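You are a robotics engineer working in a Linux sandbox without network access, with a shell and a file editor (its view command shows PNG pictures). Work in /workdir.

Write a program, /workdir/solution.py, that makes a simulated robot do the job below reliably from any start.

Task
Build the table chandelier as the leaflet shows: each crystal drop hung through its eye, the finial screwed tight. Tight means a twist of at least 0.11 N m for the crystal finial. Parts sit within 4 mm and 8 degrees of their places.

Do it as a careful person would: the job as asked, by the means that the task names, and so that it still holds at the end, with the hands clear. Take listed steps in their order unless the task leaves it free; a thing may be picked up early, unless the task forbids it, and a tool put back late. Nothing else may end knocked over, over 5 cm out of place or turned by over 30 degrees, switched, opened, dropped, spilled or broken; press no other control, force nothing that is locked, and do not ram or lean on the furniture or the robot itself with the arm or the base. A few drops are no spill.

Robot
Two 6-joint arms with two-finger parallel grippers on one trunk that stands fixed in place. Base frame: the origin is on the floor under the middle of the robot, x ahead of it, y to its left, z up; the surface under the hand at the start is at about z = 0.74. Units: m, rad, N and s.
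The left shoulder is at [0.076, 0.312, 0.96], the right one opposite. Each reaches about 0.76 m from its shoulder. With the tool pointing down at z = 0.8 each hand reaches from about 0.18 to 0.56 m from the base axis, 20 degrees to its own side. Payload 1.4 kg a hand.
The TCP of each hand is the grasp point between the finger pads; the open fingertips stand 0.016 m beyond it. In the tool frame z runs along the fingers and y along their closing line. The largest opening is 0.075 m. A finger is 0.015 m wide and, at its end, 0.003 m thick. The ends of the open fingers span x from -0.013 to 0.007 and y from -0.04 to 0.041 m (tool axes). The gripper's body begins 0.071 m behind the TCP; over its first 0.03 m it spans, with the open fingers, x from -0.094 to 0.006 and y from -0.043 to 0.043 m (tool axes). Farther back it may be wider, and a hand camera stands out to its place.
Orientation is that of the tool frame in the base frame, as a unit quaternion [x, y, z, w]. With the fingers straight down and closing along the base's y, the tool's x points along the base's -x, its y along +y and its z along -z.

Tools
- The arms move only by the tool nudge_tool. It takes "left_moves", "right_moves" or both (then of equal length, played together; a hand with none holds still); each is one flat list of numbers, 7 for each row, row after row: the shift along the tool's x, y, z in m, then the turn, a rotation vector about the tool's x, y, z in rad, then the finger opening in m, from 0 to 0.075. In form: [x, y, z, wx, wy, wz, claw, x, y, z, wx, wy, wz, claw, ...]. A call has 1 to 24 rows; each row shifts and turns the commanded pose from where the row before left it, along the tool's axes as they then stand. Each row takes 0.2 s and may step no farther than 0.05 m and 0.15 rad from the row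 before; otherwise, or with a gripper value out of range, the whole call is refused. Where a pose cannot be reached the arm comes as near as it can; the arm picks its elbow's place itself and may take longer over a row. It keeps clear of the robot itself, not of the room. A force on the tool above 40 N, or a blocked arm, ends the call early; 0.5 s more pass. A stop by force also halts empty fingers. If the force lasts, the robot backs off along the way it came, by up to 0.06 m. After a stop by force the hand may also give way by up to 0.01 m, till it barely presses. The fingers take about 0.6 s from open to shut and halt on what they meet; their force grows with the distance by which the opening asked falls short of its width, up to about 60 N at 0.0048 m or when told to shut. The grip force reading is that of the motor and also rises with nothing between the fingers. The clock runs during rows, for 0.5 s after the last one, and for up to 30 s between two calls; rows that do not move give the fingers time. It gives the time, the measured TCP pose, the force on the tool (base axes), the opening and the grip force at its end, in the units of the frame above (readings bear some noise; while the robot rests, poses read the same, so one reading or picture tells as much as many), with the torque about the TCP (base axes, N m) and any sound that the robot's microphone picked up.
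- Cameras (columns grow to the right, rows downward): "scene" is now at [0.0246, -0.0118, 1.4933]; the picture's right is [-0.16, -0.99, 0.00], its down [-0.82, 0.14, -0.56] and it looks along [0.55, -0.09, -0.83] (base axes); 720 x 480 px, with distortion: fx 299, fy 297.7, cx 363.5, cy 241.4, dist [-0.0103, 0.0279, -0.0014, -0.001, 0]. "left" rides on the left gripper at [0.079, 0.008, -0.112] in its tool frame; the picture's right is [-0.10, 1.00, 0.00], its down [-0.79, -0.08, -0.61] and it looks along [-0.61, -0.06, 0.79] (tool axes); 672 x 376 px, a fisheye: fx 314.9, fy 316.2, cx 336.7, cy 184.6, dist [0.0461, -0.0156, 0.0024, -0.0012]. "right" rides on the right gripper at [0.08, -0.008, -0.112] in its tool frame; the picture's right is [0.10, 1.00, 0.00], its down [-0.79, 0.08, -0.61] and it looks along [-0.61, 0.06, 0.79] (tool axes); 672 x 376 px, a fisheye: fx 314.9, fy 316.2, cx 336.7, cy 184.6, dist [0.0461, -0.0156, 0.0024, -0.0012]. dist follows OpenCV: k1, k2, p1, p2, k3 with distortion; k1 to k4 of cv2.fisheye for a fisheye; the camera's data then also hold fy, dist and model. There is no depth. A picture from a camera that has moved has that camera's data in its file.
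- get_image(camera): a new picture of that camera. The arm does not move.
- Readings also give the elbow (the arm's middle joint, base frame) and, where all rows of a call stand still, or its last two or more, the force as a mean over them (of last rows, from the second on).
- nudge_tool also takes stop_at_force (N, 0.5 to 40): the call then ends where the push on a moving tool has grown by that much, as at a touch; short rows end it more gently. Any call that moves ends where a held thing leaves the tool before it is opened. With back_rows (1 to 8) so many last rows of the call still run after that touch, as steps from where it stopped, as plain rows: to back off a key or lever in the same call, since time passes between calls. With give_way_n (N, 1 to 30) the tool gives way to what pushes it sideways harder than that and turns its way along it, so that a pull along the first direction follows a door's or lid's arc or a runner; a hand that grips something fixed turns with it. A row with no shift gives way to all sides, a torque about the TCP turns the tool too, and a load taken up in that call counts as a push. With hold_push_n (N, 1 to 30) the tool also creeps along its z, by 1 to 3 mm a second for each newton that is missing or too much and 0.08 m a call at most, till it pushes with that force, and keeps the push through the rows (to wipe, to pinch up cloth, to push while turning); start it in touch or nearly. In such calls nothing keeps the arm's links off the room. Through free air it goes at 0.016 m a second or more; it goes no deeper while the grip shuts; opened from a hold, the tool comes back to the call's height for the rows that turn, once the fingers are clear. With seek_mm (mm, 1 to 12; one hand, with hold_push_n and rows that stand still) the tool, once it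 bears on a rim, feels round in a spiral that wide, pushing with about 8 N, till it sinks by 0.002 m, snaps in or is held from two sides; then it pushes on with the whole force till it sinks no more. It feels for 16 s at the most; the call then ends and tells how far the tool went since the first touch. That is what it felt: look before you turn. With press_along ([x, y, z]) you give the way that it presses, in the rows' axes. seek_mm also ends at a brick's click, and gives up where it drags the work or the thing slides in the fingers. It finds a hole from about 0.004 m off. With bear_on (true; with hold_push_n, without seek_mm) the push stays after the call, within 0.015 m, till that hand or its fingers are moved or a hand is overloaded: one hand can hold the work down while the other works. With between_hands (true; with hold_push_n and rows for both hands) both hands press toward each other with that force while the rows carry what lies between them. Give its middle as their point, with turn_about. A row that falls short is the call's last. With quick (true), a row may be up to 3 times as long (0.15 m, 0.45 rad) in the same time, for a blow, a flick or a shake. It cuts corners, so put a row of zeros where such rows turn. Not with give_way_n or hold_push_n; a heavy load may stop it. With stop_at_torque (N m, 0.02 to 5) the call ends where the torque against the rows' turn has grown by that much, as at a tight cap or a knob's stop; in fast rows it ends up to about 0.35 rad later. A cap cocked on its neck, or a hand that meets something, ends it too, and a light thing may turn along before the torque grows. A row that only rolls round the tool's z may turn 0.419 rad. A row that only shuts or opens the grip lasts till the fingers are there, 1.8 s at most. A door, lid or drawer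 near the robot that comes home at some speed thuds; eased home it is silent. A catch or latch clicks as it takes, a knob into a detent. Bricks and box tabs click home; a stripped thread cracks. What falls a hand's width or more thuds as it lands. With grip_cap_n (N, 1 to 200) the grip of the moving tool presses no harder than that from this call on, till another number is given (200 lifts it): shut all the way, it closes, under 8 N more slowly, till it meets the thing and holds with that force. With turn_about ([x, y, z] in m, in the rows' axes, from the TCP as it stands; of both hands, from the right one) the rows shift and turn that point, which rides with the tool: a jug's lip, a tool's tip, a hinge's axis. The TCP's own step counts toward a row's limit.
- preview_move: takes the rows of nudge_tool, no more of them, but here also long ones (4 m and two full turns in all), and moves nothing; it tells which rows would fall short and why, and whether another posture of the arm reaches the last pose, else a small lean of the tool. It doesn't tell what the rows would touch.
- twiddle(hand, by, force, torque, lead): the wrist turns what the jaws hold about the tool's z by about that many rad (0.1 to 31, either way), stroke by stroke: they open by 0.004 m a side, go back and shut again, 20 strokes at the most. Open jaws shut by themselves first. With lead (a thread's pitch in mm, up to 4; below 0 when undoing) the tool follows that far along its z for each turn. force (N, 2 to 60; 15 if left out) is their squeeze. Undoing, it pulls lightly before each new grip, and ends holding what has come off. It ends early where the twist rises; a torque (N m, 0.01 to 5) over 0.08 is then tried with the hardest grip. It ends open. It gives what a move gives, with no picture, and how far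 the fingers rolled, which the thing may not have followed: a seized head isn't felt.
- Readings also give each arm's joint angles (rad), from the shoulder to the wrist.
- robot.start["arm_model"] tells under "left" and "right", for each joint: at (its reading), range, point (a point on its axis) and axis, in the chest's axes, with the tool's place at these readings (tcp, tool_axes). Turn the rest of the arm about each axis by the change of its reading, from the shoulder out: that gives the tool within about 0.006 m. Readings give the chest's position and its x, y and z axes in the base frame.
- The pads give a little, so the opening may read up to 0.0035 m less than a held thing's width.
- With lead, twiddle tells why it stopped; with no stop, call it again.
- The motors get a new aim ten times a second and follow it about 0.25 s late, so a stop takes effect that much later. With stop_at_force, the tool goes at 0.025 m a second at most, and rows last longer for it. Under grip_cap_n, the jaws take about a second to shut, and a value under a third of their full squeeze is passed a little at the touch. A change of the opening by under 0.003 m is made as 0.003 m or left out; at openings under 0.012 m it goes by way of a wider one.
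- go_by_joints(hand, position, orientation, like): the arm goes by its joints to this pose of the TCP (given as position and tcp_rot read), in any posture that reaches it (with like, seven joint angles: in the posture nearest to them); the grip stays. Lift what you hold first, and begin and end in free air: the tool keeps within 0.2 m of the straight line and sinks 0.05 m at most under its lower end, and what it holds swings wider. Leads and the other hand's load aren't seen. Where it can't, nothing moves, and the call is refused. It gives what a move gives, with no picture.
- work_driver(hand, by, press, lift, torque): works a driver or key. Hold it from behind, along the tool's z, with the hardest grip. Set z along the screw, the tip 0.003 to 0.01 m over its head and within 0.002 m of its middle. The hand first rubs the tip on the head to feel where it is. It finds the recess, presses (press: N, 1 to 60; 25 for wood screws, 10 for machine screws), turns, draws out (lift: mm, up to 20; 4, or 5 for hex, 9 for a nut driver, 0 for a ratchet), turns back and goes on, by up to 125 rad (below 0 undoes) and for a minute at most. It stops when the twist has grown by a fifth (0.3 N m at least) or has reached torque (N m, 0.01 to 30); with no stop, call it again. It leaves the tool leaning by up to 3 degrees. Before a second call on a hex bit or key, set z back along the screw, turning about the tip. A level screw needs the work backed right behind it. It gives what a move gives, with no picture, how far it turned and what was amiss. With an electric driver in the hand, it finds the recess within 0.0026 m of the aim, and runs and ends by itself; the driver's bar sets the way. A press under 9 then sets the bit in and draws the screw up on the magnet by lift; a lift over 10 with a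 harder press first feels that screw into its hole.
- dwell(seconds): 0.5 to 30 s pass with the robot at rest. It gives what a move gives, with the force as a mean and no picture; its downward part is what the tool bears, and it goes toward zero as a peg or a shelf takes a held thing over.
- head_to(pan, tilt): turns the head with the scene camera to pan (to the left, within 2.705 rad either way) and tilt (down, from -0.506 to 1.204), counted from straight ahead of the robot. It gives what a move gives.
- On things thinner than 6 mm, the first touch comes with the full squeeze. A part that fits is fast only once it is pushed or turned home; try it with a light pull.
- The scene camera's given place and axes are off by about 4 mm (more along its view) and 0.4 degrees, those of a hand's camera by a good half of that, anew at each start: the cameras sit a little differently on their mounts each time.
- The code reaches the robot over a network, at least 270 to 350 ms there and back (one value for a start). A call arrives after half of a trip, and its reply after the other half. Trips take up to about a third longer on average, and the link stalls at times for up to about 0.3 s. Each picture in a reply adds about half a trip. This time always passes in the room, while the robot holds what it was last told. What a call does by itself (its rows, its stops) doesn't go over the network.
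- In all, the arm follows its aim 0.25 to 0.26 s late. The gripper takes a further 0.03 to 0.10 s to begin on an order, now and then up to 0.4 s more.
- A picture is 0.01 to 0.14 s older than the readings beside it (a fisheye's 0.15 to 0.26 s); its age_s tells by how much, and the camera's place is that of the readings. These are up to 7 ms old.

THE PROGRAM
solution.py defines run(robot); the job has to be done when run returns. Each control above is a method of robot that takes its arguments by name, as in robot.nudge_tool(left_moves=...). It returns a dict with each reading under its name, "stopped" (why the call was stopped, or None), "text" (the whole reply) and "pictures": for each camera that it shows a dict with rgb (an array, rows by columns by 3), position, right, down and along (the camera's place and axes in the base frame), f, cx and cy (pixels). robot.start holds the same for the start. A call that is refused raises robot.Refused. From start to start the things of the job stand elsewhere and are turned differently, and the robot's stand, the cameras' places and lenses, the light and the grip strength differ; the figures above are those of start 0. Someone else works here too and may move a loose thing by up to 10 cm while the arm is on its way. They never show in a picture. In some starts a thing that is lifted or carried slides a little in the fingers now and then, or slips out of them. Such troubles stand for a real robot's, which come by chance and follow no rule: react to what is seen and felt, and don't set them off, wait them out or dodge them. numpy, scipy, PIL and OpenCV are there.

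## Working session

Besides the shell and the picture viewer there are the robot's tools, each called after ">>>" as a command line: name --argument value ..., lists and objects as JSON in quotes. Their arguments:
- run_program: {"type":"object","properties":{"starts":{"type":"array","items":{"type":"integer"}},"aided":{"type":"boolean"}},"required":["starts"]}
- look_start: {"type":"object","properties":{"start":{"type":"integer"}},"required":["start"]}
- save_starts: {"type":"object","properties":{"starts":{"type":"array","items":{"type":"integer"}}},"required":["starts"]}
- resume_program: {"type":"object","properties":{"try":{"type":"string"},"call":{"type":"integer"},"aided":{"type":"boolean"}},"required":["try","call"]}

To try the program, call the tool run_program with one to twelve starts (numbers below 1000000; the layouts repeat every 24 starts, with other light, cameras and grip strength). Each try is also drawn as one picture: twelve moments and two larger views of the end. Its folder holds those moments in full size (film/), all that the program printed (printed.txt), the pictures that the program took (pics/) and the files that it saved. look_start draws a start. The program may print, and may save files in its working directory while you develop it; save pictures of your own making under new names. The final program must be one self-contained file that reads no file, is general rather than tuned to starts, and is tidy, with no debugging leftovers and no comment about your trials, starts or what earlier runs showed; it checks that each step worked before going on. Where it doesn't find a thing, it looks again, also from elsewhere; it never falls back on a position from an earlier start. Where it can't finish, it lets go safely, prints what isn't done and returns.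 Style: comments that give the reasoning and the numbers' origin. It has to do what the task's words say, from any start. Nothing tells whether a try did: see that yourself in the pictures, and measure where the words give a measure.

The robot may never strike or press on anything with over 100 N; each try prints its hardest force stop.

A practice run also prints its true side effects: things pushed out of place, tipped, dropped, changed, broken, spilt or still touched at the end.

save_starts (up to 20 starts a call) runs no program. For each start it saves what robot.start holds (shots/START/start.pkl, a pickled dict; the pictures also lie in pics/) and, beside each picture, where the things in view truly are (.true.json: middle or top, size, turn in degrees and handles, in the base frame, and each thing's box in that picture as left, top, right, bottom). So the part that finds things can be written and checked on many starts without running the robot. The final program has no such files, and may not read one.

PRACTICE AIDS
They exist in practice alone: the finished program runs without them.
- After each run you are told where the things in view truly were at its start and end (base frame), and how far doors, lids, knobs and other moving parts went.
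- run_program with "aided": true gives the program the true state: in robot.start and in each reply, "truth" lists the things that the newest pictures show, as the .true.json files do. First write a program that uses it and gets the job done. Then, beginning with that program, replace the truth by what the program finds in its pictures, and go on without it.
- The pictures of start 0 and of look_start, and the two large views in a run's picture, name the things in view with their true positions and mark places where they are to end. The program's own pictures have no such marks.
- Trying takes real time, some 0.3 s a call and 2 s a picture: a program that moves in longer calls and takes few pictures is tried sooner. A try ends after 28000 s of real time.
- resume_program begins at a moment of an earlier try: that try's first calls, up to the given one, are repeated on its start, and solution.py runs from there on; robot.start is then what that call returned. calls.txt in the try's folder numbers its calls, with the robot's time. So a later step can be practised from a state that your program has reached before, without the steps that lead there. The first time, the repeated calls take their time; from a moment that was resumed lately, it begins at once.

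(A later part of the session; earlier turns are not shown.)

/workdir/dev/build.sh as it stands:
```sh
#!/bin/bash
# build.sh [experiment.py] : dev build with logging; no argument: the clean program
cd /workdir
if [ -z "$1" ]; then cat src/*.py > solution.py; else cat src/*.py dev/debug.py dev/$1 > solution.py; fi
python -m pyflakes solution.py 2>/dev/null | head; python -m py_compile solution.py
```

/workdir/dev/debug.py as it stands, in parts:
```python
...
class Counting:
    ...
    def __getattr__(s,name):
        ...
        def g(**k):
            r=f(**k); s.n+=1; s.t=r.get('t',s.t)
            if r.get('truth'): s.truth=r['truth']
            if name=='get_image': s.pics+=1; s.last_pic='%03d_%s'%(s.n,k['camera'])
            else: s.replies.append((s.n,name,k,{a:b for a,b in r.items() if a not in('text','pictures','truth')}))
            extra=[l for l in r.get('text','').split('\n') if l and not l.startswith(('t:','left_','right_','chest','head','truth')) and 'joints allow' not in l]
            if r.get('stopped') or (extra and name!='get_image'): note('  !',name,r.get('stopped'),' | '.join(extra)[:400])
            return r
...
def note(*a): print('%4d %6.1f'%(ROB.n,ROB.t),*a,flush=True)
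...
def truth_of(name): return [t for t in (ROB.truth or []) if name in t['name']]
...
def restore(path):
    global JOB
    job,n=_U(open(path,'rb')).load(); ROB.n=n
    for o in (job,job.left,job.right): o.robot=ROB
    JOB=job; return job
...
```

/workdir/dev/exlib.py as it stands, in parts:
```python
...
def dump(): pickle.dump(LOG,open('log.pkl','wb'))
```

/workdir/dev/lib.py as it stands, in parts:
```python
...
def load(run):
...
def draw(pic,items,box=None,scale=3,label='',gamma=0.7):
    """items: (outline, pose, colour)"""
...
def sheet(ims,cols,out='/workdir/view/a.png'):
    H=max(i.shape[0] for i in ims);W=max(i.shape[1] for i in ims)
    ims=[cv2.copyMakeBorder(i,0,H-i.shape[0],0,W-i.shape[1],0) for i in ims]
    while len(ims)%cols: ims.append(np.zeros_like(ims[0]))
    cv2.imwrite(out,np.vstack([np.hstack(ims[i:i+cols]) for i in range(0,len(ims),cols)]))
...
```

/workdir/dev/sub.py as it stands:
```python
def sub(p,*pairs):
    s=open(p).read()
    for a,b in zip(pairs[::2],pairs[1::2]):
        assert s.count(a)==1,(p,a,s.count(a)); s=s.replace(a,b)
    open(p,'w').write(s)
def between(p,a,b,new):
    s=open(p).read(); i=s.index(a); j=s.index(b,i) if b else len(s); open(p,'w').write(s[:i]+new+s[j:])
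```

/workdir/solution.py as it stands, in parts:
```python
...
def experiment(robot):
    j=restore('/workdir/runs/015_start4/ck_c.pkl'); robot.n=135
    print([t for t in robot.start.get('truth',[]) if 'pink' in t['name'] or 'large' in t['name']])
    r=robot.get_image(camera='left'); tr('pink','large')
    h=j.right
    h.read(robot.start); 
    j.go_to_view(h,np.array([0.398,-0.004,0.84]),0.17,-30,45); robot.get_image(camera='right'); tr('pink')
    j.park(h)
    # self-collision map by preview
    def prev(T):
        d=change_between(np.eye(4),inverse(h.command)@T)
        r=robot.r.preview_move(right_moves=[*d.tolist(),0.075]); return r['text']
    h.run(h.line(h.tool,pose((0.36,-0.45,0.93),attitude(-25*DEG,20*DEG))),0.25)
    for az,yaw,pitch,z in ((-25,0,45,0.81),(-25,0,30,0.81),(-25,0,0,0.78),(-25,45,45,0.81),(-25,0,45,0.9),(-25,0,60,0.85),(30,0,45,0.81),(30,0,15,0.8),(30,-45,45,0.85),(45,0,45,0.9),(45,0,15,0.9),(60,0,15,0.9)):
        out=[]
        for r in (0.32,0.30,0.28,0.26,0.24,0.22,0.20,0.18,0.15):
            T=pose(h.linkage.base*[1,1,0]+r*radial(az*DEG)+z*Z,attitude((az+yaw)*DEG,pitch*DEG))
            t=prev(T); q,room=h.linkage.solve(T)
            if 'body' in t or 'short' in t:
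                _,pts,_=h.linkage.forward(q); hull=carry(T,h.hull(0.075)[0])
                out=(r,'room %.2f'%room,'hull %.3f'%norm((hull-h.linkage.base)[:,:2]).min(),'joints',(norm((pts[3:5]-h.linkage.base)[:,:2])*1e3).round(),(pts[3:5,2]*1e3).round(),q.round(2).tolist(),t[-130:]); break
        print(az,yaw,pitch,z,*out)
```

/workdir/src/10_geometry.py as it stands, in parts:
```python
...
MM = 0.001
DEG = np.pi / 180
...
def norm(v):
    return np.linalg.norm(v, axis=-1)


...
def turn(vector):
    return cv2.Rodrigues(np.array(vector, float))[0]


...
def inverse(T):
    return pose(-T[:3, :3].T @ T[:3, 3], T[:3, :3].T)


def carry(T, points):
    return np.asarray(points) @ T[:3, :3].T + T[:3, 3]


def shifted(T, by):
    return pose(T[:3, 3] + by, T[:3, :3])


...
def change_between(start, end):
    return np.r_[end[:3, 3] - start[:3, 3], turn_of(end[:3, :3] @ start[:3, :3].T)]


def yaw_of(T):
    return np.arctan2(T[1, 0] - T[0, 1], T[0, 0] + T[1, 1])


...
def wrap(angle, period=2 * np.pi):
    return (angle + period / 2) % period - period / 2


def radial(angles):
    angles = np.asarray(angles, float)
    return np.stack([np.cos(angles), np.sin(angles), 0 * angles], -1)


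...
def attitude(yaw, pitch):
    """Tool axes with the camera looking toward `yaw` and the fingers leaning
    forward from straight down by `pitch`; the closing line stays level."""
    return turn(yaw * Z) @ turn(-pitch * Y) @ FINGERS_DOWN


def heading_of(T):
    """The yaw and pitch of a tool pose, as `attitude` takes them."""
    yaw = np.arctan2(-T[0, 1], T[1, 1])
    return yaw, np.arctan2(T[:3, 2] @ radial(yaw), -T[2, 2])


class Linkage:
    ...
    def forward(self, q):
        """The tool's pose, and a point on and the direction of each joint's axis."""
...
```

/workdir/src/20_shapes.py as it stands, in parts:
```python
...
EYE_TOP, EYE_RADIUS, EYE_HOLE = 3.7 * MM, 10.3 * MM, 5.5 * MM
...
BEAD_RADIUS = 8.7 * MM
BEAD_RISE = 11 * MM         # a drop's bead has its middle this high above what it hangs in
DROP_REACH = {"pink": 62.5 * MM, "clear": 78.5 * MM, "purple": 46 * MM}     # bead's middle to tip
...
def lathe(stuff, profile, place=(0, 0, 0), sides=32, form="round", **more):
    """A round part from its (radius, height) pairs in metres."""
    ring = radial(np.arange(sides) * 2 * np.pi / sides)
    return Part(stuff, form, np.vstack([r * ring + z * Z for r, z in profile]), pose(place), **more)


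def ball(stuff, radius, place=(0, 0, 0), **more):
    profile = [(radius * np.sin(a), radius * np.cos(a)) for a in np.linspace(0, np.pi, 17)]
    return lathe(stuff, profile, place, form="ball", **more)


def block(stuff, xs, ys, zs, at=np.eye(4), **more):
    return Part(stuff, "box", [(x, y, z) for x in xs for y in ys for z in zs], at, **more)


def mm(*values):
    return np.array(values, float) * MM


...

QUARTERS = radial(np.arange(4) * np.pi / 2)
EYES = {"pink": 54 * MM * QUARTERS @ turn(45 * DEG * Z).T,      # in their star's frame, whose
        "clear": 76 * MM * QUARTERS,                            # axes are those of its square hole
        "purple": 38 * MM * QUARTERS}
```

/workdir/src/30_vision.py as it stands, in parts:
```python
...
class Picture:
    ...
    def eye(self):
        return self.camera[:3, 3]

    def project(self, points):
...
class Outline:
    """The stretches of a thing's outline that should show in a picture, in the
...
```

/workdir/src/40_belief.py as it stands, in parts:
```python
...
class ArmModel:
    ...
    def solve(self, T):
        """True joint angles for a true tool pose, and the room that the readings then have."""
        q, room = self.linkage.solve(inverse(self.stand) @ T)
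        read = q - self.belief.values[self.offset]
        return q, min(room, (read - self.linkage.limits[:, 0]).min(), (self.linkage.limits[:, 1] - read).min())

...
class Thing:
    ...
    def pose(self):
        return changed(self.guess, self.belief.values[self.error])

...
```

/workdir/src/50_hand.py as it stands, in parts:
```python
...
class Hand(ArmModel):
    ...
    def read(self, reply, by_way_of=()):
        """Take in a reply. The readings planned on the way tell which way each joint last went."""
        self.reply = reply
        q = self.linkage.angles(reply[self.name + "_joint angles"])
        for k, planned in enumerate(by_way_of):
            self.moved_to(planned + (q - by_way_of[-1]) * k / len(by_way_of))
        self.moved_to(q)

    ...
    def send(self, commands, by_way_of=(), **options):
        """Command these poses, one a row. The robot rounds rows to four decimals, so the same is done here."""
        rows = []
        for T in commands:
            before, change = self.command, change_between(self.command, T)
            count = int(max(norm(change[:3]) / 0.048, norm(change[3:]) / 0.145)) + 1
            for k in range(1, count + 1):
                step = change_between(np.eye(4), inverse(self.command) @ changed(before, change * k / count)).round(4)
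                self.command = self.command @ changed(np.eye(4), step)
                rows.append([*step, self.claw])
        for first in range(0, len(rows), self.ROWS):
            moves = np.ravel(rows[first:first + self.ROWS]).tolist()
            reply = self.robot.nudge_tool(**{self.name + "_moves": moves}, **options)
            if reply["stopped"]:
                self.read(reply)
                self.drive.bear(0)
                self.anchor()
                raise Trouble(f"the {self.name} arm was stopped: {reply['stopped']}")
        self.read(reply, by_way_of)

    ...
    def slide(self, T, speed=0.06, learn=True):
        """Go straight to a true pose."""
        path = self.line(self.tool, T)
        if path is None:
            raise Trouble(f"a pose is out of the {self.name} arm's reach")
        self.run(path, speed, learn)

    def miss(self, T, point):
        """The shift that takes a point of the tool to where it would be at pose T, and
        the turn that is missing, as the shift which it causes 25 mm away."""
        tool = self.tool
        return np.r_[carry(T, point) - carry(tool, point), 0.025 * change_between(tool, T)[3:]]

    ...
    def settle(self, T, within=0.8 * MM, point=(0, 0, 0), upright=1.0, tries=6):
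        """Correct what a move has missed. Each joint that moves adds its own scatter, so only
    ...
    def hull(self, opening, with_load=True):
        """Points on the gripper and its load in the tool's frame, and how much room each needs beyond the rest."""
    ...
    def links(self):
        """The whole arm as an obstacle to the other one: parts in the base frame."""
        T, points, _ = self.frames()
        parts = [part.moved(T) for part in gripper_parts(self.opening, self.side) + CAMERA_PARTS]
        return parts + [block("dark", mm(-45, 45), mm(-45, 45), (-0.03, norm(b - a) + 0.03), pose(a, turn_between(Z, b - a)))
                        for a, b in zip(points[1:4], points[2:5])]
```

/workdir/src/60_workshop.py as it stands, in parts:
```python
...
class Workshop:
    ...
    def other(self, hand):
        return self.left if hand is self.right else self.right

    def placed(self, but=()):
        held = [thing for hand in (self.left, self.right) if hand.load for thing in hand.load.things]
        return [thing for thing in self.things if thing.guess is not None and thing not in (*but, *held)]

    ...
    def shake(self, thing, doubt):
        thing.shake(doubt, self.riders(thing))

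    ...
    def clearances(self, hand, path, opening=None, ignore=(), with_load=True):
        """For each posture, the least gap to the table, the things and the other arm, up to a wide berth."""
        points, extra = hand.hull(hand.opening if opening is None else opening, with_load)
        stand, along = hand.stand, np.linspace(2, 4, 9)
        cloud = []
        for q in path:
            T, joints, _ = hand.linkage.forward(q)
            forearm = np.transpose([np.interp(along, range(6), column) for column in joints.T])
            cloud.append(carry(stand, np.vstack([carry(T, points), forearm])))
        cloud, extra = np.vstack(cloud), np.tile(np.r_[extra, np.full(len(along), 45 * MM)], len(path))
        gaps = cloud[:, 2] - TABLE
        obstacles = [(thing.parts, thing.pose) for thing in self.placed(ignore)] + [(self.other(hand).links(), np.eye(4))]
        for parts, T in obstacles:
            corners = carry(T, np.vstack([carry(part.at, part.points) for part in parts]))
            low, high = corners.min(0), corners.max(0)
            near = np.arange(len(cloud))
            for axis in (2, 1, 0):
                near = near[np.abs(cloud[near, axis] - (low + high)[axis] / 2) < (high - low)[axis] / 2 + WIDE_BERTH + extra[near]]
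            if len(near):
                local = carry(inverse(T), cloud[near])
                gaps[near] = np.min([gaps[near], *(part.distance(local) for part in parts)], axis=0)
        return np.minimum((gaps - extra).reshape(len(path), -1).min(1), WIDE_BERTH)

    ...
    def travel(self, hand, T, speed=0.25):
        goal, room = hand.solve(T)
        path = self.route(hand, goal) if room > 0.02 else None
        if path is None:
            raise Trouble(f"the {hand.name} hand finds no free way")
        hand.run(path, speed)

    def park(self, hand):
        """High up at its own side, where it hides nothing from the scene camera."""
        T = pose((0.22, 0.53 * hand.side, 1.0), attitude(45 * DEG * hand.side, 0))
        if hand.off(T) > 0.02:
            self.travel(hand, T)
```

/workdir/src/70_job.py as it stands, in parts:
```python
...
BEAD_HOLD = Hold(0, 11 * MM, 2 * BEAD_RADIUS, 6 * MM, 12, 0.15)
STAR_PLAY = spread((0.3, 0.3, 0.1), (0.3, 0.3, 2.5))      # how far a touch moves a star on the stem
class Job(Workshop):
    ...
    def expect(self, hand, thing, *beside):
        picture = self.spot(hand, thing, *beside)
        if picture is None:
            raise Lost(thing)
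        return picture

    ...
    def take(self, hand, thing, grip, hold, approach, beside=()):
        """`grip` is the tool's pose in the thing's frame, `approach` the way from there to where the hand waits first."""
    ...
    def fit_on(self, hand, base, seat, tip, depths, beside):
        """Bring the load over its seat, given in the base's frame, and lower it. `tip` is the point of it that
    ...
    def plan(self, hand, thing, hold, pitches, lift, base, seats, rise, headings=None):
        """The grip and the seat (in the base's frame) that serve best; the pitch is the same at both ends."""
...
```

View /workdir/view/a.png

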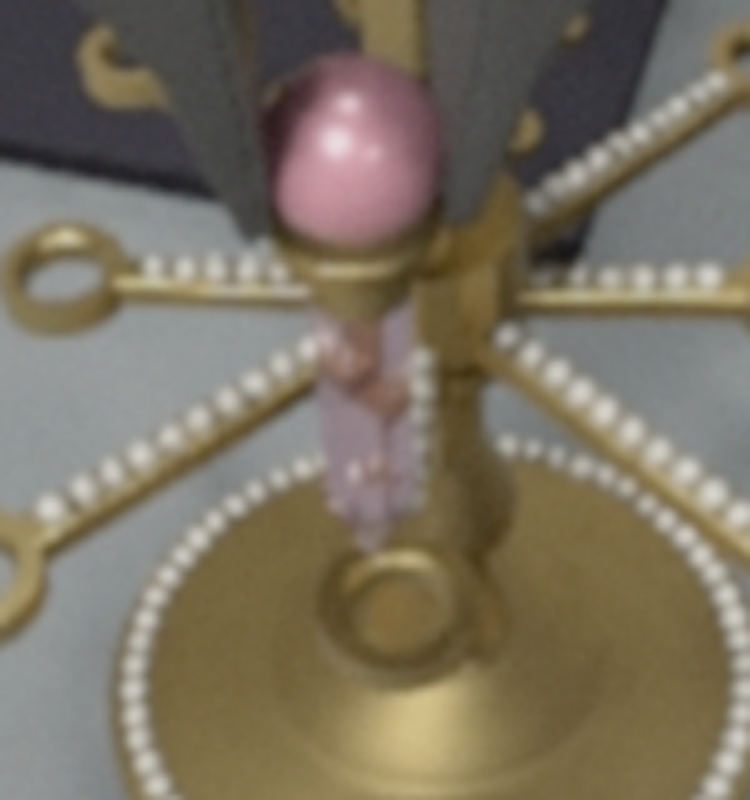

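```bash
cd /workdir && cat > dev/x6.py <<'E'
def selfmap(j,robot):
    h=j.right
    def prev(T):
        d=change_between(np.eye(4),inverse(h.command)@T)
        r=robot.r.preview_move(right_moves=[*d.tolist(),0.075]); return r['text']
    j.travel(h,pose((0.36,-0.40,0.93),attitude(-15*DEG,20*DEG)))
    for az,yaw,pitch,z in ((-25,0,45,0.81),(-25,0,30,0.81),(-25,0,0,0.78),(-25,45,45,0.81),(-25,0,45,0.9),(-25,0,60,0.85),(30,0,45,0.81),(30,0,15,0.8),(30,-45,45,0.85),(45,0,45,0.9),(45,0,15,0.9),(60,0,15,0.9)):
        out=[]
        for r in (0.34,0.32,0.30,0.28,0.26,0.24,0.22,0.20,0.18,0.15):
            T=pose(h.linkage.base*[1,1,0]+r*radial(az*DEG)+z*Z,attitude((az+yaw)*DEG,pitch*DEG))
            t=prev(T); q,room=h.linkage.solve(T)
            if 'body' in t or 'short' in t:
                _,pts,_=h.linkage.forward(q); hull=carry(T,h.hull(0.075)[0])
                out=(r,'room %.2f'%room,'hull %.3f'%norm((hull-h.linkage.base)[:,:2]).min(),'joints',(norm((pts[3:5]-h.linkage.base)[:,:2])*1e3).round(),(pts[3:5,2]*1e3).round(),q.round(2).tolist(),t[:150].replace('\n',' ')); break
        print('MAP',az,yaw,pitch,z,*out)
    j.park(h)
def experiment(robot):
    j=restore('/workdir/runs/015_start4/ck_c.pkl'); selfmap(j,robot)
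    hand=j.left; star=j.large_star; pics=[]
    for colour,pitch,force in (('pink',20,12),('pink',40,35),('clear',30,35)):
        BEAD_HOLD.force=force; reach=DROP_REACH[colour]; depth=reach-BEAD_RISE
        drop=next(d for d in j.drops[colour] if d.base is j.rack)
        seats=[pose(eye+(EYE_TOP+BEAD_RISE)*Z) for eye in EYES[colour]]
        seats=[s for s in seats if all(norm(carry(star.pose,s[:3,3])-o.place)>10*MM for o in j.drops[colour])]
        grip,seat=j.plan(hand,drop,BEAD_HOLD,(pitch,),depth+15*MM,star,seats,depth+25*MM)
        j.take(hand,drop,grip,BEAD_HOLD,35*MM*Z,[j.rack]); drop.base=None
        hand.slide(shifted(hand.tool,(depth+15*MM)*Z))
        pics.append((colour,robot.get_image(camera='left')['pictures']['left'],hand.camera,hand.tool,hand.held))
        goal=lambda h,o=0*Z: shifted(star.pose@seat@inverse(hand.load.grip),h*Z+o)
        tip=carry(hand.load.grip,-reach*Z)
        j.travel(hand,goal(depth+25*MM),0.15); j.expect(hand,star,j.foot)
        fw=radial(heading_of(hand.tool)[0]); lf=np.cross(Z,fw)
        def rel():
            s=truth_of('large')[0]; e=np.array(s['centre'])+turn((s['yaw']-wrap(s['yaw']-yaw_of(star.pose)/DEG,90)*0)*0*Z)@(0*Z)
            a=yaw_of(star.pose)+wrap(s['yaw']*DEG-yaw_of(star.pose),np.pi/2); e=np.array(s['centre'])+turn(a*Z)@seat[:3,3]*[1,1,0]
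            d=max(truth_of(colour),key=lambda t:t['centre'][2]); o=np.array(d['centre'])-e
            return 'true %.1f %.1f tilt %d startilt %d'%(o@fw*1e3,o@lf*1e3,d['tilt'],s['tilt'])
        for a,b in ((0,0),(-2,0),(-4,0),(-6,0),(1.5,0),(3,0),(-1,2),(-1,-2),(-1,3.5),(-1,-3.5),(0,0)):
            o=(a*fw+b*lf)*MM
            hand.settle(goal(depth+9*MM,o),1.5*MM,tip,upright=0.3); j.shake(star,STAR_PLAY); j.expect(hand,star,j.foot)
            hand.settle(goal(depth+5*MM,o),0.8*MM,tip,upright=0.3); m=-hand.miss(goal(depth),tip)[:3]*1e3
            pics.append((colour,robot.get_image(camera='left')['pictures']['left'],hand.camera,hand.tool,hand.held)); r0=rel()
            hand.slide(goal(depth-13*MM,o),0.04,learn=False); m2=-hand.miss(goal(depth-13*MM),tip)[:3]*1e3
            robot.get_image(camera='left')
            note('TRY',colour,pitch,a,b,'start %.1f %.1f h %.1f'%(m@fw,m@lf,m[2]),r0,'| end %.1f %.1f lag %.1f'%(m2@fw,m2@lf,m2[2]),rel())
            hand.slide(goal(depth+9*MM,o),0.04,learn=False)
        pickle.dump(pics,open('drops.pkl','wb'))
        j.see_load=lambda *a:None
        j.fit_on(hand,star,seat@pose(turn(-yaw_of(star.pose@seat)*Z)@(-1.5*MM*fw)),-reach*Z,[depth,depth-15*MM,0],[j.foot])
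E
dev/build.sh x6.py
```

```text
(no output)
```

>>> resume_program --try "015_start4" --call 118 --aided true

```text
start 4: the program ran to its end; ended at 483 s after 173 calls; force stops 0; side effects: cd pink3 is still touched; picture: runs/017_start4/film.png
truly, at the start (base frame, m): chandelier foot middle [0.593, 0.012, 0.835], turned -127.0 degrees; large star middle [0.616, -0.249, 0.759], turned -41.0 degrees; crystal spacer middle [0.533, -0.346, 0.775], turned -86.0 degrees; small star middle [0.485, -0.241, 0.759], turned -41.0 degrees; clear crystal drop middle [0.613, 0.345, 0.804], turned -79.0 degrees; clear crystal drop middle [0.621, 0.302, 0.804], turned -79.0 degrees; clear crystal drop middle [0.63, 0.258, 0.804], turned -79.0 degrees; clear crystal drop middle [0.638, 0.215, 0.804], turned -79.0 degrees; pink crystal drop middle [0.54, 0.331, 0.796], turned -79.0 degrees; pink crystal drop middle [0.548, 0.288, 0.796], turned -79.0 degrees; pink crystal drop middle [0.556, 0.245, 0.796], turned -79.0 degrees; pink crystal drop middle [0.564, 0.201, 0.796], turned -79.0 degrees; purple crystal drop middle [0.466, 0.317, 0.788], turned -79.0 degrees; purple crystal drop middle [0.474, 0.274, 0.788], turned -79.0 degrees; purple crystal drop middle [0.482, 0.231, 0.788], turned -79.0 degrees; purple crystal drop middle [0.49, 0.188, 0.788], turned -79.0 degrees
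truly, at the end (base frame, m): chandelier foot middle [0.414, -0.061, 0.835], turned -117.0 degrees; large star middle [0.414, -0.062, 0.845], turned -27.0 degrees; crystal spacer middle [0.533, -0.346, 0.775], turned -86.0 degrees; small star middle [0.485, -0.241, 0.759], turned -41.0 degrees; clear crystal drop middle [0.613, 0.345, 0.804], turned -79.0 degrees; clear crystal drop middle [0.621, 0.302, 0.804], turned -79.0 degrees; clear crystal drop middle [0.629, 0.258, 0.804], turned -79.0 degrees; clear crystal drop middle [0.637, 0.215, 0.804], turned -79.0 degrees; pink crystal drop middle [0.383, 0.002, 0.824], turned -131.0 degrees; purple crystal drop middle [0.49, 0.188, 0.788], turned -79.0 degrees; crystal finial middle [0.446, -0.44, 0.753], turned 179.0 degrees; drop stand middle [0.552, 0.266, 0.784], turned -79.0 degrees; star stand middle [0.562, -0.275, 0.749], turned -86.0 degrees
END Trouble('the pink drop does not go down') calls 230 pics 39 t 482.3 cpu 6
```

```bash
cd /workdir && grep -E "^MAP|TRY|Trouble|Lost|Error" runs/017_start4/out.txt | cut -c1-260
```

```text
MAP -25 0 45 0.81 0.28 room 0.19 hull 0.105 joints [141. 193.] [1011.  959.] [-0.44, -0.06, 2.87, -0.46, 1.57, 0.0] right hand would fall short: row 1 (row 1: the arm would meet the robot's body; short by 0.007 m and 0.035 rad; no clear posture reaches the las
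MAP -25 0 30 0.81 0.24 room 0.30 hull 0.077 joints [158. 195.] [1040.  976.] [-0.44, -0.14, 2.76, 0.01, 1.57, 0.0] right hand would fall short: row 1 (row 1: the arm would meet the robot's body; short by 0.003 m and 0.0 rad; no clear posture reaches the last p
MAP -25 0 0 0.78
MAP -25 45 45 0.81 0.22 room 0.22 hull 0.123 joints [142. 170.] [1027.  959.] [-0.8, -0.15, 2.84, 0.07, 0.87, -1.01] right hand would fall short: row 1 (row 1: the arm would meet the robot's body; short by 0.033 m and 0.175 rad; another posture of the arm reac
MAP -25 0 45 0.9 0.22 room 0.28 hull 0.045 joints [ 81. 133.] [1101. 1049.] [-0.44, -0.79, 2.78, 0.36, 1.57, 0.0] right hand would fall short: row 1 (row 1: the arm would meet the robot's body; short by 0.004 m and 0.017 rad; no clear posture reaches the last 
MAP -25 0 60 0.85 0.28 room 0.01 hull 0.104 joints [ 94. 158.] [1008.  971.] [-0.44, -0.28, 3.04, -0.67, 1.57, 0.0] right hand would fall short: row 1 (row 1: the arm would meet the robot's body; short by 0.007 m and 0.052 rad; no clear posture reaches the las
MAP 30 0 45 0.81 0.26 room 0.11 hull 0.085 joints [121. 173.] [1011.  959.] [0.52, -0.15, 2.94, -0.44, 1.57, 0.0] right hand would fall short: row 1 (row 1: the arm would meet the robot's body; short by 0.053 m and 0.192 rad; no clear posture reaches the last 
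MAP 30 0 15 0.8 0.34 room 0.97 hull 0.201 joints [320. 339.] [1043.  972.] [0.52, 0.41, 2.09, 0.39, 1.57, 0.0] right hand would fall short: row 1 (row 1: the arm would meet the other arm; short by 0.065 m and 0.175 rad; no clear posture reaches the last pose f
MAP 30 -45 45 0.85 0.34 room 0.69 hull 0.228 joints [250. 285.] [1064.  999.] [0.74, 0.13, 2.36, 0.16, 2.21, 0.84] right hand would fall short: row 1 (row 1: the arm would meet the other arm; short by 0.007 m and 0.017 rad; no clear posture reaches the last po
MAP 45 0 45 0.9 0.22 room 0.28 hull 0.045 joints [ 81. 133.] [1101. 1049.] [0.79, -0.79, 2.78, 0.36, 1.57, 0.0] right hand would fall short: row 1 (row 1: the arm would meet the robot's body; short by 0.111 m and 0.436 rad; no clear posture reaches the last po
MAP 45 0 15 0.9 0.34 room 0.76 hull 0.201 joints [320. 339.] [1143. 1072.] [0.79, 0.23, 1.88, 0.77, 1.57, 0.0] right hand would fall short: row 1 (row 1: the arm would meet the other arm; short by 0.088 m and 0.279 rad; no clear posture reaches the last pose f
MAP 60 0 15 0.9 0.2 room 0.65 hull 0.061 joints [180. 199.] [1143. 1072.] [1.05, -0.32, 2.4, 0.8, 1.57, 0.0] right hand would fall short: row 1 (row 1: the arm would meet the robot's body; short by 0.089 m and 0.349 rad; another posture of the arm reaches the
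 137  332.4 TRY pink 20 0 0 start -0.7 -0.4 h 7.2 true 1.5 -0.0 tilt 1 startilt 0 | end 5.4 1.4 lag 10.7 true 5.6 1.2 tilt 3 startilt 4
 144  342.7 TRY pink 20 -2 0 start -1.6 0.2 h 5.4 true -0.7 0.0 tilt 0 startilt 0 | end -1.7 0.0 lag 0.7 true -0.7 0.0 tilt 1 startilt 0
 157  364.6 TRY pink 20 -4 0 start -3.5 -0.7 h 4.7 true -2.5 1.0 tilt 0 startilt 0 | end -3.6 0.3 lag 0.5 true -1.6 0.5 tilt 1 startilt 0
 165  377.2 TRY pink 20 -6 0 start -6.0 -0.0 h 7.1 true -4.1 0.6 tilt 1 startilt 0 | end -4.0 0.6 lag 1.1 true -1.9 0.5 tilt 1 startilt 0
 173  389.8 TRY pink 20 1.5 0 start 1.8 0.6 h 5.6 true 3.9 0.8 tilt 1 startilt 0 | end 15.4 3.6 lag 9.3 true 10.5 2.0 tilt 6 startilt 5
 180  400.2 TRY pink 20 3 0 start 2.8 -0.7 h 4.6 true -0.7 0.0 tilt 9 startilt 0 | end 4.3 -0.5 lag -0.3 true 2.6 0.4 tilt 9 startilt 0
 187  410.9 TRY pink 20 -1 2 start -0.7 2.0 h 6.9 true -3.2 2.4 tilt 10 startilt 0 | end 3.3 2.1 lag 1.1 true 1.1 1.3 tilt 8 startilt 0
 197  427.2 TRY pink 20 -1 -2 start -0.5 -1.8 h 4.9 true -3.7 -0.7 tilt 10 startilt 0 | end 3.7 0.3 lag 7.6 true 0.3 0.5 tilt 7 startilt 0
 205  439.4 TRY pink 20 -1 3.5 start -0.3 4.0 h 4.7 true -2.1 3.8 tilt 9 startilt 0 | end 3.8 2.7 lag 2.0 true 0.8 1.4 tilt 8 startilt 0
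 213  452.3 TRY pink 20 -1 -3.5 start -1.5 -3.5 h 4.8 true -3.2 -3.4 tilt 9 startilt 0 | end 10.4 0.8 lag 6.1 true 3.9 -1.4 tilt 15 startilt 0
 221  464.6 TRY pink 20 0 0 start 0.1 -0.5 h 5.4 true -5.2 -1.5 tilt 17 startilt 0 | end -1.4 0.6 lag -0.7 true -7.0 -0.5 tilt 16 startilt 0
    raise Trouble(f"the {thing.name} does not go down")
<run_path>.Trouble: the pink drop does not go down
```

```bash
cd /workdir && python - <<'E'
exec(open('dev/sub.py').read())
sub('src/20_shapes.py','''QUARTERS = radial''','''# The robot's own plate, shoulders and mast, as far out as it keeps its hands from them.
BODY_PARTS = [block("dark", (-0.3, 0.155), (-0.45, 0.45), (0.6, 0.89)), lathe("dark", [(0.08, 0.6), (0.08, 1.5)]),
              *(lathe("dark", [(0.085, 0.6), (0.085, 1.0)], (0.06, y, 0)) for y in (-0.3, 0.3))]

QUARTERS = radial''')
sub('src/60_workshop.py','''        obstacles = [(thing.parts, thing.pose) for thing in self.placed(ignore)] + [(self.other(hand).links(), np.eye(4))]
''','''        obstacles = [(thing.parts, thing.pose) for thing in self.placed(ignore)]
        obstacles += [(BODY_PARTS, np.eye(4)), (self.other(hand).links(), np.eye(4))]
''')
sub('src/50_hand.py','''            if reply["stopped"]:
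''','''            if reply["stopped"] or "out of reach" in reply["text"]:
''','''was stopped: {reply['stopped']}")''','''was stopped: {reply['stopped'] or 'out of reach'}")''')
sub('dev/x6.py',"; selfmap(j,robot)","","('pink',20,12),('pink',40,35),('clear',30,35)","('pink',20,45),('pink',40,45),('clear',30,45)",
"hand.slide(goal(depth-13*MM,o),0.04,learn=False)","hand.slide(goal(depth-11*MM,o),0.01,learn=False)","hand.miss(goal(depth-13*MM),tip)","hand.miss(goal(depth-11*MM),tip)",
"(depth+15*MM)*Z))","(depth+15*MM)*Z),0.025)",
"((0,0),(-2,0),(-4,0),(-6,0),(1.5,0),(3,0),(-1,2),(-1,-2),(-1,3.5),(-1,-3.5),(0,0))","((0,0),(-3,0),(-5,0),(-7,0),(-2,2),(-2,-2),(-2,3.5),(-2,-3.5),(1.5,0),(3,0))")
E
dev/build.sh x6.py
```

```text
(no output)
```

>>> resume_program --try "015_start4" --call 118 --aided true

```text
start 4: the program ran to its end; ended at 660 s after 210 calls; force stops 0; side effects: none; picture: runs/018_start4/film.png
truly, at the start (base frame, m): chandelier foot middle [0.593, 0.012, 0.835], turned -127.0 degrees; large star middle [0.616, -0.249, 0.759], turned -41.0 degrees; crystal spacer middle [0.533, -0.346, 0.775], turned -86.0 degrees; small star middle [0.485, -0.241, 0.759], turned -41.0 degrees; clear crystal drop middle [0.613, 0.345, 0.804], turned -79.0 degrees; clear crystal drop middle [0.621, 0.302, 0.804], turned -79.0 degrees; clear crystal drop middle [0.63, 0.258, 0.804], turned -79.0 degrees; clear crystal drop middle [0.638, 0.215, 0.804], turned -79.0 degrees; pink crystal drop middle [0.54, 0.331, 0.796], turned -79.0 degrees; pink crystal drop middle [0.548, 0.288, 0.796], turned -79.0 degrees; pink crystal drop middle [0.556, 0.245, 0.796], turned -79.0 degrees; pink crystal drop middle [0.564, 0.201, 0.796],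 turned -79.0 degrees; purple crystal drop middle [0.466, 0.317, 0.788], turned -79.0 degrees; purple crystal drop middle [0.474, 0.274, 0.788], turned -79.0 degrees; purple crystal drop middle [0.482, 0.231, 0.788], turned -79.0 degrees; purple crystal drop middle [0.49, 0.188, 0.788], turned -79.0 degrees
truly, at the end (base frame, m): chandelier foot middle [0.414, -0.061, 0.835], turned -117.0 degrees; large star middle [0.414, -0.061, 0.844], turned -32.0 degrees; crystal spacer middle [0.533, -0.346, 0.775], turned -86.0 degrees; small star middle [0.485, -0.241, 0.759], turned -41.0 degrees; clear crystal drop middle [0.613, 0.345, 0.804], turned -79.0 degrees; clear crystal drop middle [0.621, 0.302, 0.804], turned -79.0 degrees; clear crystal drop middle [0.629, 0.258, 0.804], turned -79.0 degrees; clear crystal drop middle [0.637, 0.215, 0.804], turned -79.0 degrees; pink crystal drop middle [0.54, 0.331, 0.796], turned -79.0 degrees; pink crystal drop middle [0.548, 0.288, 0.796], turned -79.0 degrees; pink crystal drop middle [0.361, -0.073, 0.824], turned -120.0 degrees; pink crystal drop middle [0.401, -0.009, 0.824], turned -137.0 degrees; crystal finial middle [0.446, -0.44, 0.753], turned 179.0 degrees; star stand middle [0.562, -0.275, 0.749], turned -86.0 degrees; drop stand middle [0.552, 0.266, 0.784], turned -79.0 degrees
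END Trouble('the left hand cannot take the clear drop to its place') calls 328 pics 74 t 659.1 cpu 11
```

```bash
cd /workdir && grep -E "^MAP|TRY|Trouble|Lost|Error|claw l \(0, " runs/018_start4/out.txt | cut -c13-260
```

```text
  claw l (0, 45) -> 0.0162 43.2
TRY pink 20 0 0 start -0.2 0.3 h 7.5 true 0.2 1.8 tilt 1 startilt 0 | end 1.2 0.9 lag 0.6 true 1.5 -0.0 tilt 0 startilt 0
TRY pink 20 -3 0 start -3.0 0.1 h 4.0 true -1.6 0.5 tilt 1 startilt 0 | end -2.6 -0.2 lag -0.9 true -2.1 -0.4 tilt 0 startilt 0
TRY pink 20 -5 0 start -4.9 0.2 h 6.9 true -3.8 0.6 tilt 1 startilt 0 | end -2.5 0.8 lag 1.5 true -2.5 1.0 tilt 0 startilt 0
TRY pink 20 -7 0 start -6.3 -0.0 h 5.4 true -5.2 0.1 tilt 0 startilt 0 | end -2.7 0.3 lag 0.1 true -1.4 1.4 tilt 1 startilt 0
TRY pink 20 -2 2 start -2.1 1.8 h 4.0 true -1.0 2.3 tilt 1 startilt 0 | end -0.7 2.7 lag -0.6 true -0.7 2.3 tilt 0 startilt 0
TRY pink 20 -2 -2 start -2.2 -2.0 h 7.6 true -1.2 -0.9 tilt 1 startilt 0 | end -1.2 -1.6 lag 0.9 true -1.2 -0.9 tilt 0 startilt 0
TRY pink 20 -2 3.5 start -2.9 3.4 h 4.4 true -1.9 4.1 tilt 1 startilt 0 | end -0.9 3.1 lag -0.3 true -0.4 2.2 tilt 0 startilt 0
TRY pink 20 -2 -3.5 start -2.6 -3.3 h 6.3 true -1.8 -2.7 tilt 0 startilt 0 | end -1.9 -2.5 lag -0.2 true -0.3 -1.3 tilt 0 startilt 0
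TRY pink 20 1.5 0 start 2.3 -0.0 h 3.7 true 2.6 0.4 tilt 1 startilt 0 | end 1.2 0.4 lag 0.4 true 2.1 -0.5 tilt 0 startilt 0
TRY pink 20 3 0 start 3.6 -0.1 h 4.9 true 3.4 -0.0 tilt 0 startilt 0 | end 2.4 -0.7 lag -0.7 true 1.2 0.0 tilt 0 startilt 0
  claw l (0, 45) -> 0.0162 43.8
TRY pink 40 0 0 start 0.5 0.1 h 5.2 true -0.3 -0.7 tilt 1 startilt 0 | end 2.3 0.9 lag 1.9 true 1.3 2.1 tilt 0 startilt 0
TRY pink 40 -3 0 start -3.0 -0.0 h 5.3 true -4.4 1.0 tilt 1 startilt 0 | end -2.3 0.3 lag -1.0 true -2.1 0.7 tilt 0 startilt 0
TRY pink 40 -5 0 start -4.1 -0.4 h 3.9 true -4.9 -0.3 tilt 2 startilt 0 | end -3.4 -0.4 lag 0.7 true -1.9 -0.2 tilt 0 startilt 0
TRY pink 40 -7 0 start -7.3 -0.0 h 3.8 true -7.4 0.4 tilt 1 startilt 0 | end -3.1 -1.0 lag 3.1 true -4.0 -0.6 tilt 1 startilt 0
TRY pink 40 -2 2 start -2.5 2.0 h 6.0 true -3.1 1.5 tilt 1 startilt 0 | end 0.4 1.5 lag 1.8 true -0.3 1.3 tilt 1 startilt 0
TRY pink 40 -2 -2 start -2.2 -1.8 h 3.8 true -2.7 -2.1 tilt 1 startilt 0 | end -0.6 -0.8 lag 0.6 true -1.1 -0.8 tilt 0 startilt 0
TRY pink 40 -2 3.5 start -1.7 3.4 h 5.8 true -2.4 2.1 tilt 0 startilt 0 | end -0.3 2.3 lag 2.8 true -1.6 2.8 tilt 1 startilt 0
TRY pink 40 -2 -3.5 start -1.8 -3.8 h 2.8 true -2.1 -4.3 tilt 1 startilt 0 | end 0.2 -2.6 lag 2.1 true -1.3 -3.6 tilt 1 startilt 0
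TRY pink 40 1.5 0 start 0.9 -0.1 h 4.1 true 0.3 -0.9 tilt 1 startilt 0 | end 2.8 0.1 lag 1.6 true 1.8 0.4 tilt 1 startilt 0
TRY pink 40 3 0 start 3.5 0.0 h 6.8 true 2.4 -0.3 tilt 1 startilt 0 | end 4.2 0.0 lag 1.1 true 2.4 0.9 tilt 1 startilt 0
ouble(f"the {hand.name} hand cannot take the {thing.name} to its place")
rouble: the left hand cannot take the clear drop to its place
```

```bash
cd /workdir && cat > dev/d1.py <<'E'
exec(open('/workdir/dev/lib.py').read())
P=pickle.load(open('runs/018_start4/drops.pkl','rb')); ims=[]
def parts(colour):
    reach=DROP_REACH[colour]
    return [ball(colour,BEAD_RADIUS),lathe("gold",[(8.8*MM,-BEAD_RISE),(8.8*MM,2.5*MM-BEAD_RISE)]),lathe("gold",mm((4.5,-11),(4.5,-19))),
      lathe("glass",[(5*MM,-19*MM),(5*MM,9*MM-reach),(0,-reach)])]
for k in (0,11,12):
    c,d,cam,tool,held=P[k]; pic=Picture(d,cam)
    u,v=pic.project(carry(held,-0.025*Z)).astype(int)
    ims.append(draw(pic,[(Outline(pic,parts(c),held,spacing=4),held,(0,255,0))],(u-40,max(0,v-65),u+40,v+65),6))
sheet(ims,3)
E
python dev/d1.py; cp view/a.png view/b.png; cat > dev/f2.py <<'E'
exec(open('/workdir/dev/lib.py').read())
ims=[]
for s in (8,19,0,4,6,20):
    F,mat,sp,out=pickle.load(open(f'runs/015_start{s}/finial.pkl','rb'))
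    for d,cam,tool in out:
        pic=Picture(d,cam); u,v=pic.project(F[:3,3]).astype(int)
        u=np.clip(u,60,612); v=np.clip(v,55,321)
        ims.append(draw(pic,[(np.zeros((1,3)),F,(0,0,255))],(u-60,v-55,u+60,v+55),2.4,str(s)))
sheet(ims,6)
E
python dev/f2.py
```

```text
(no output)
```

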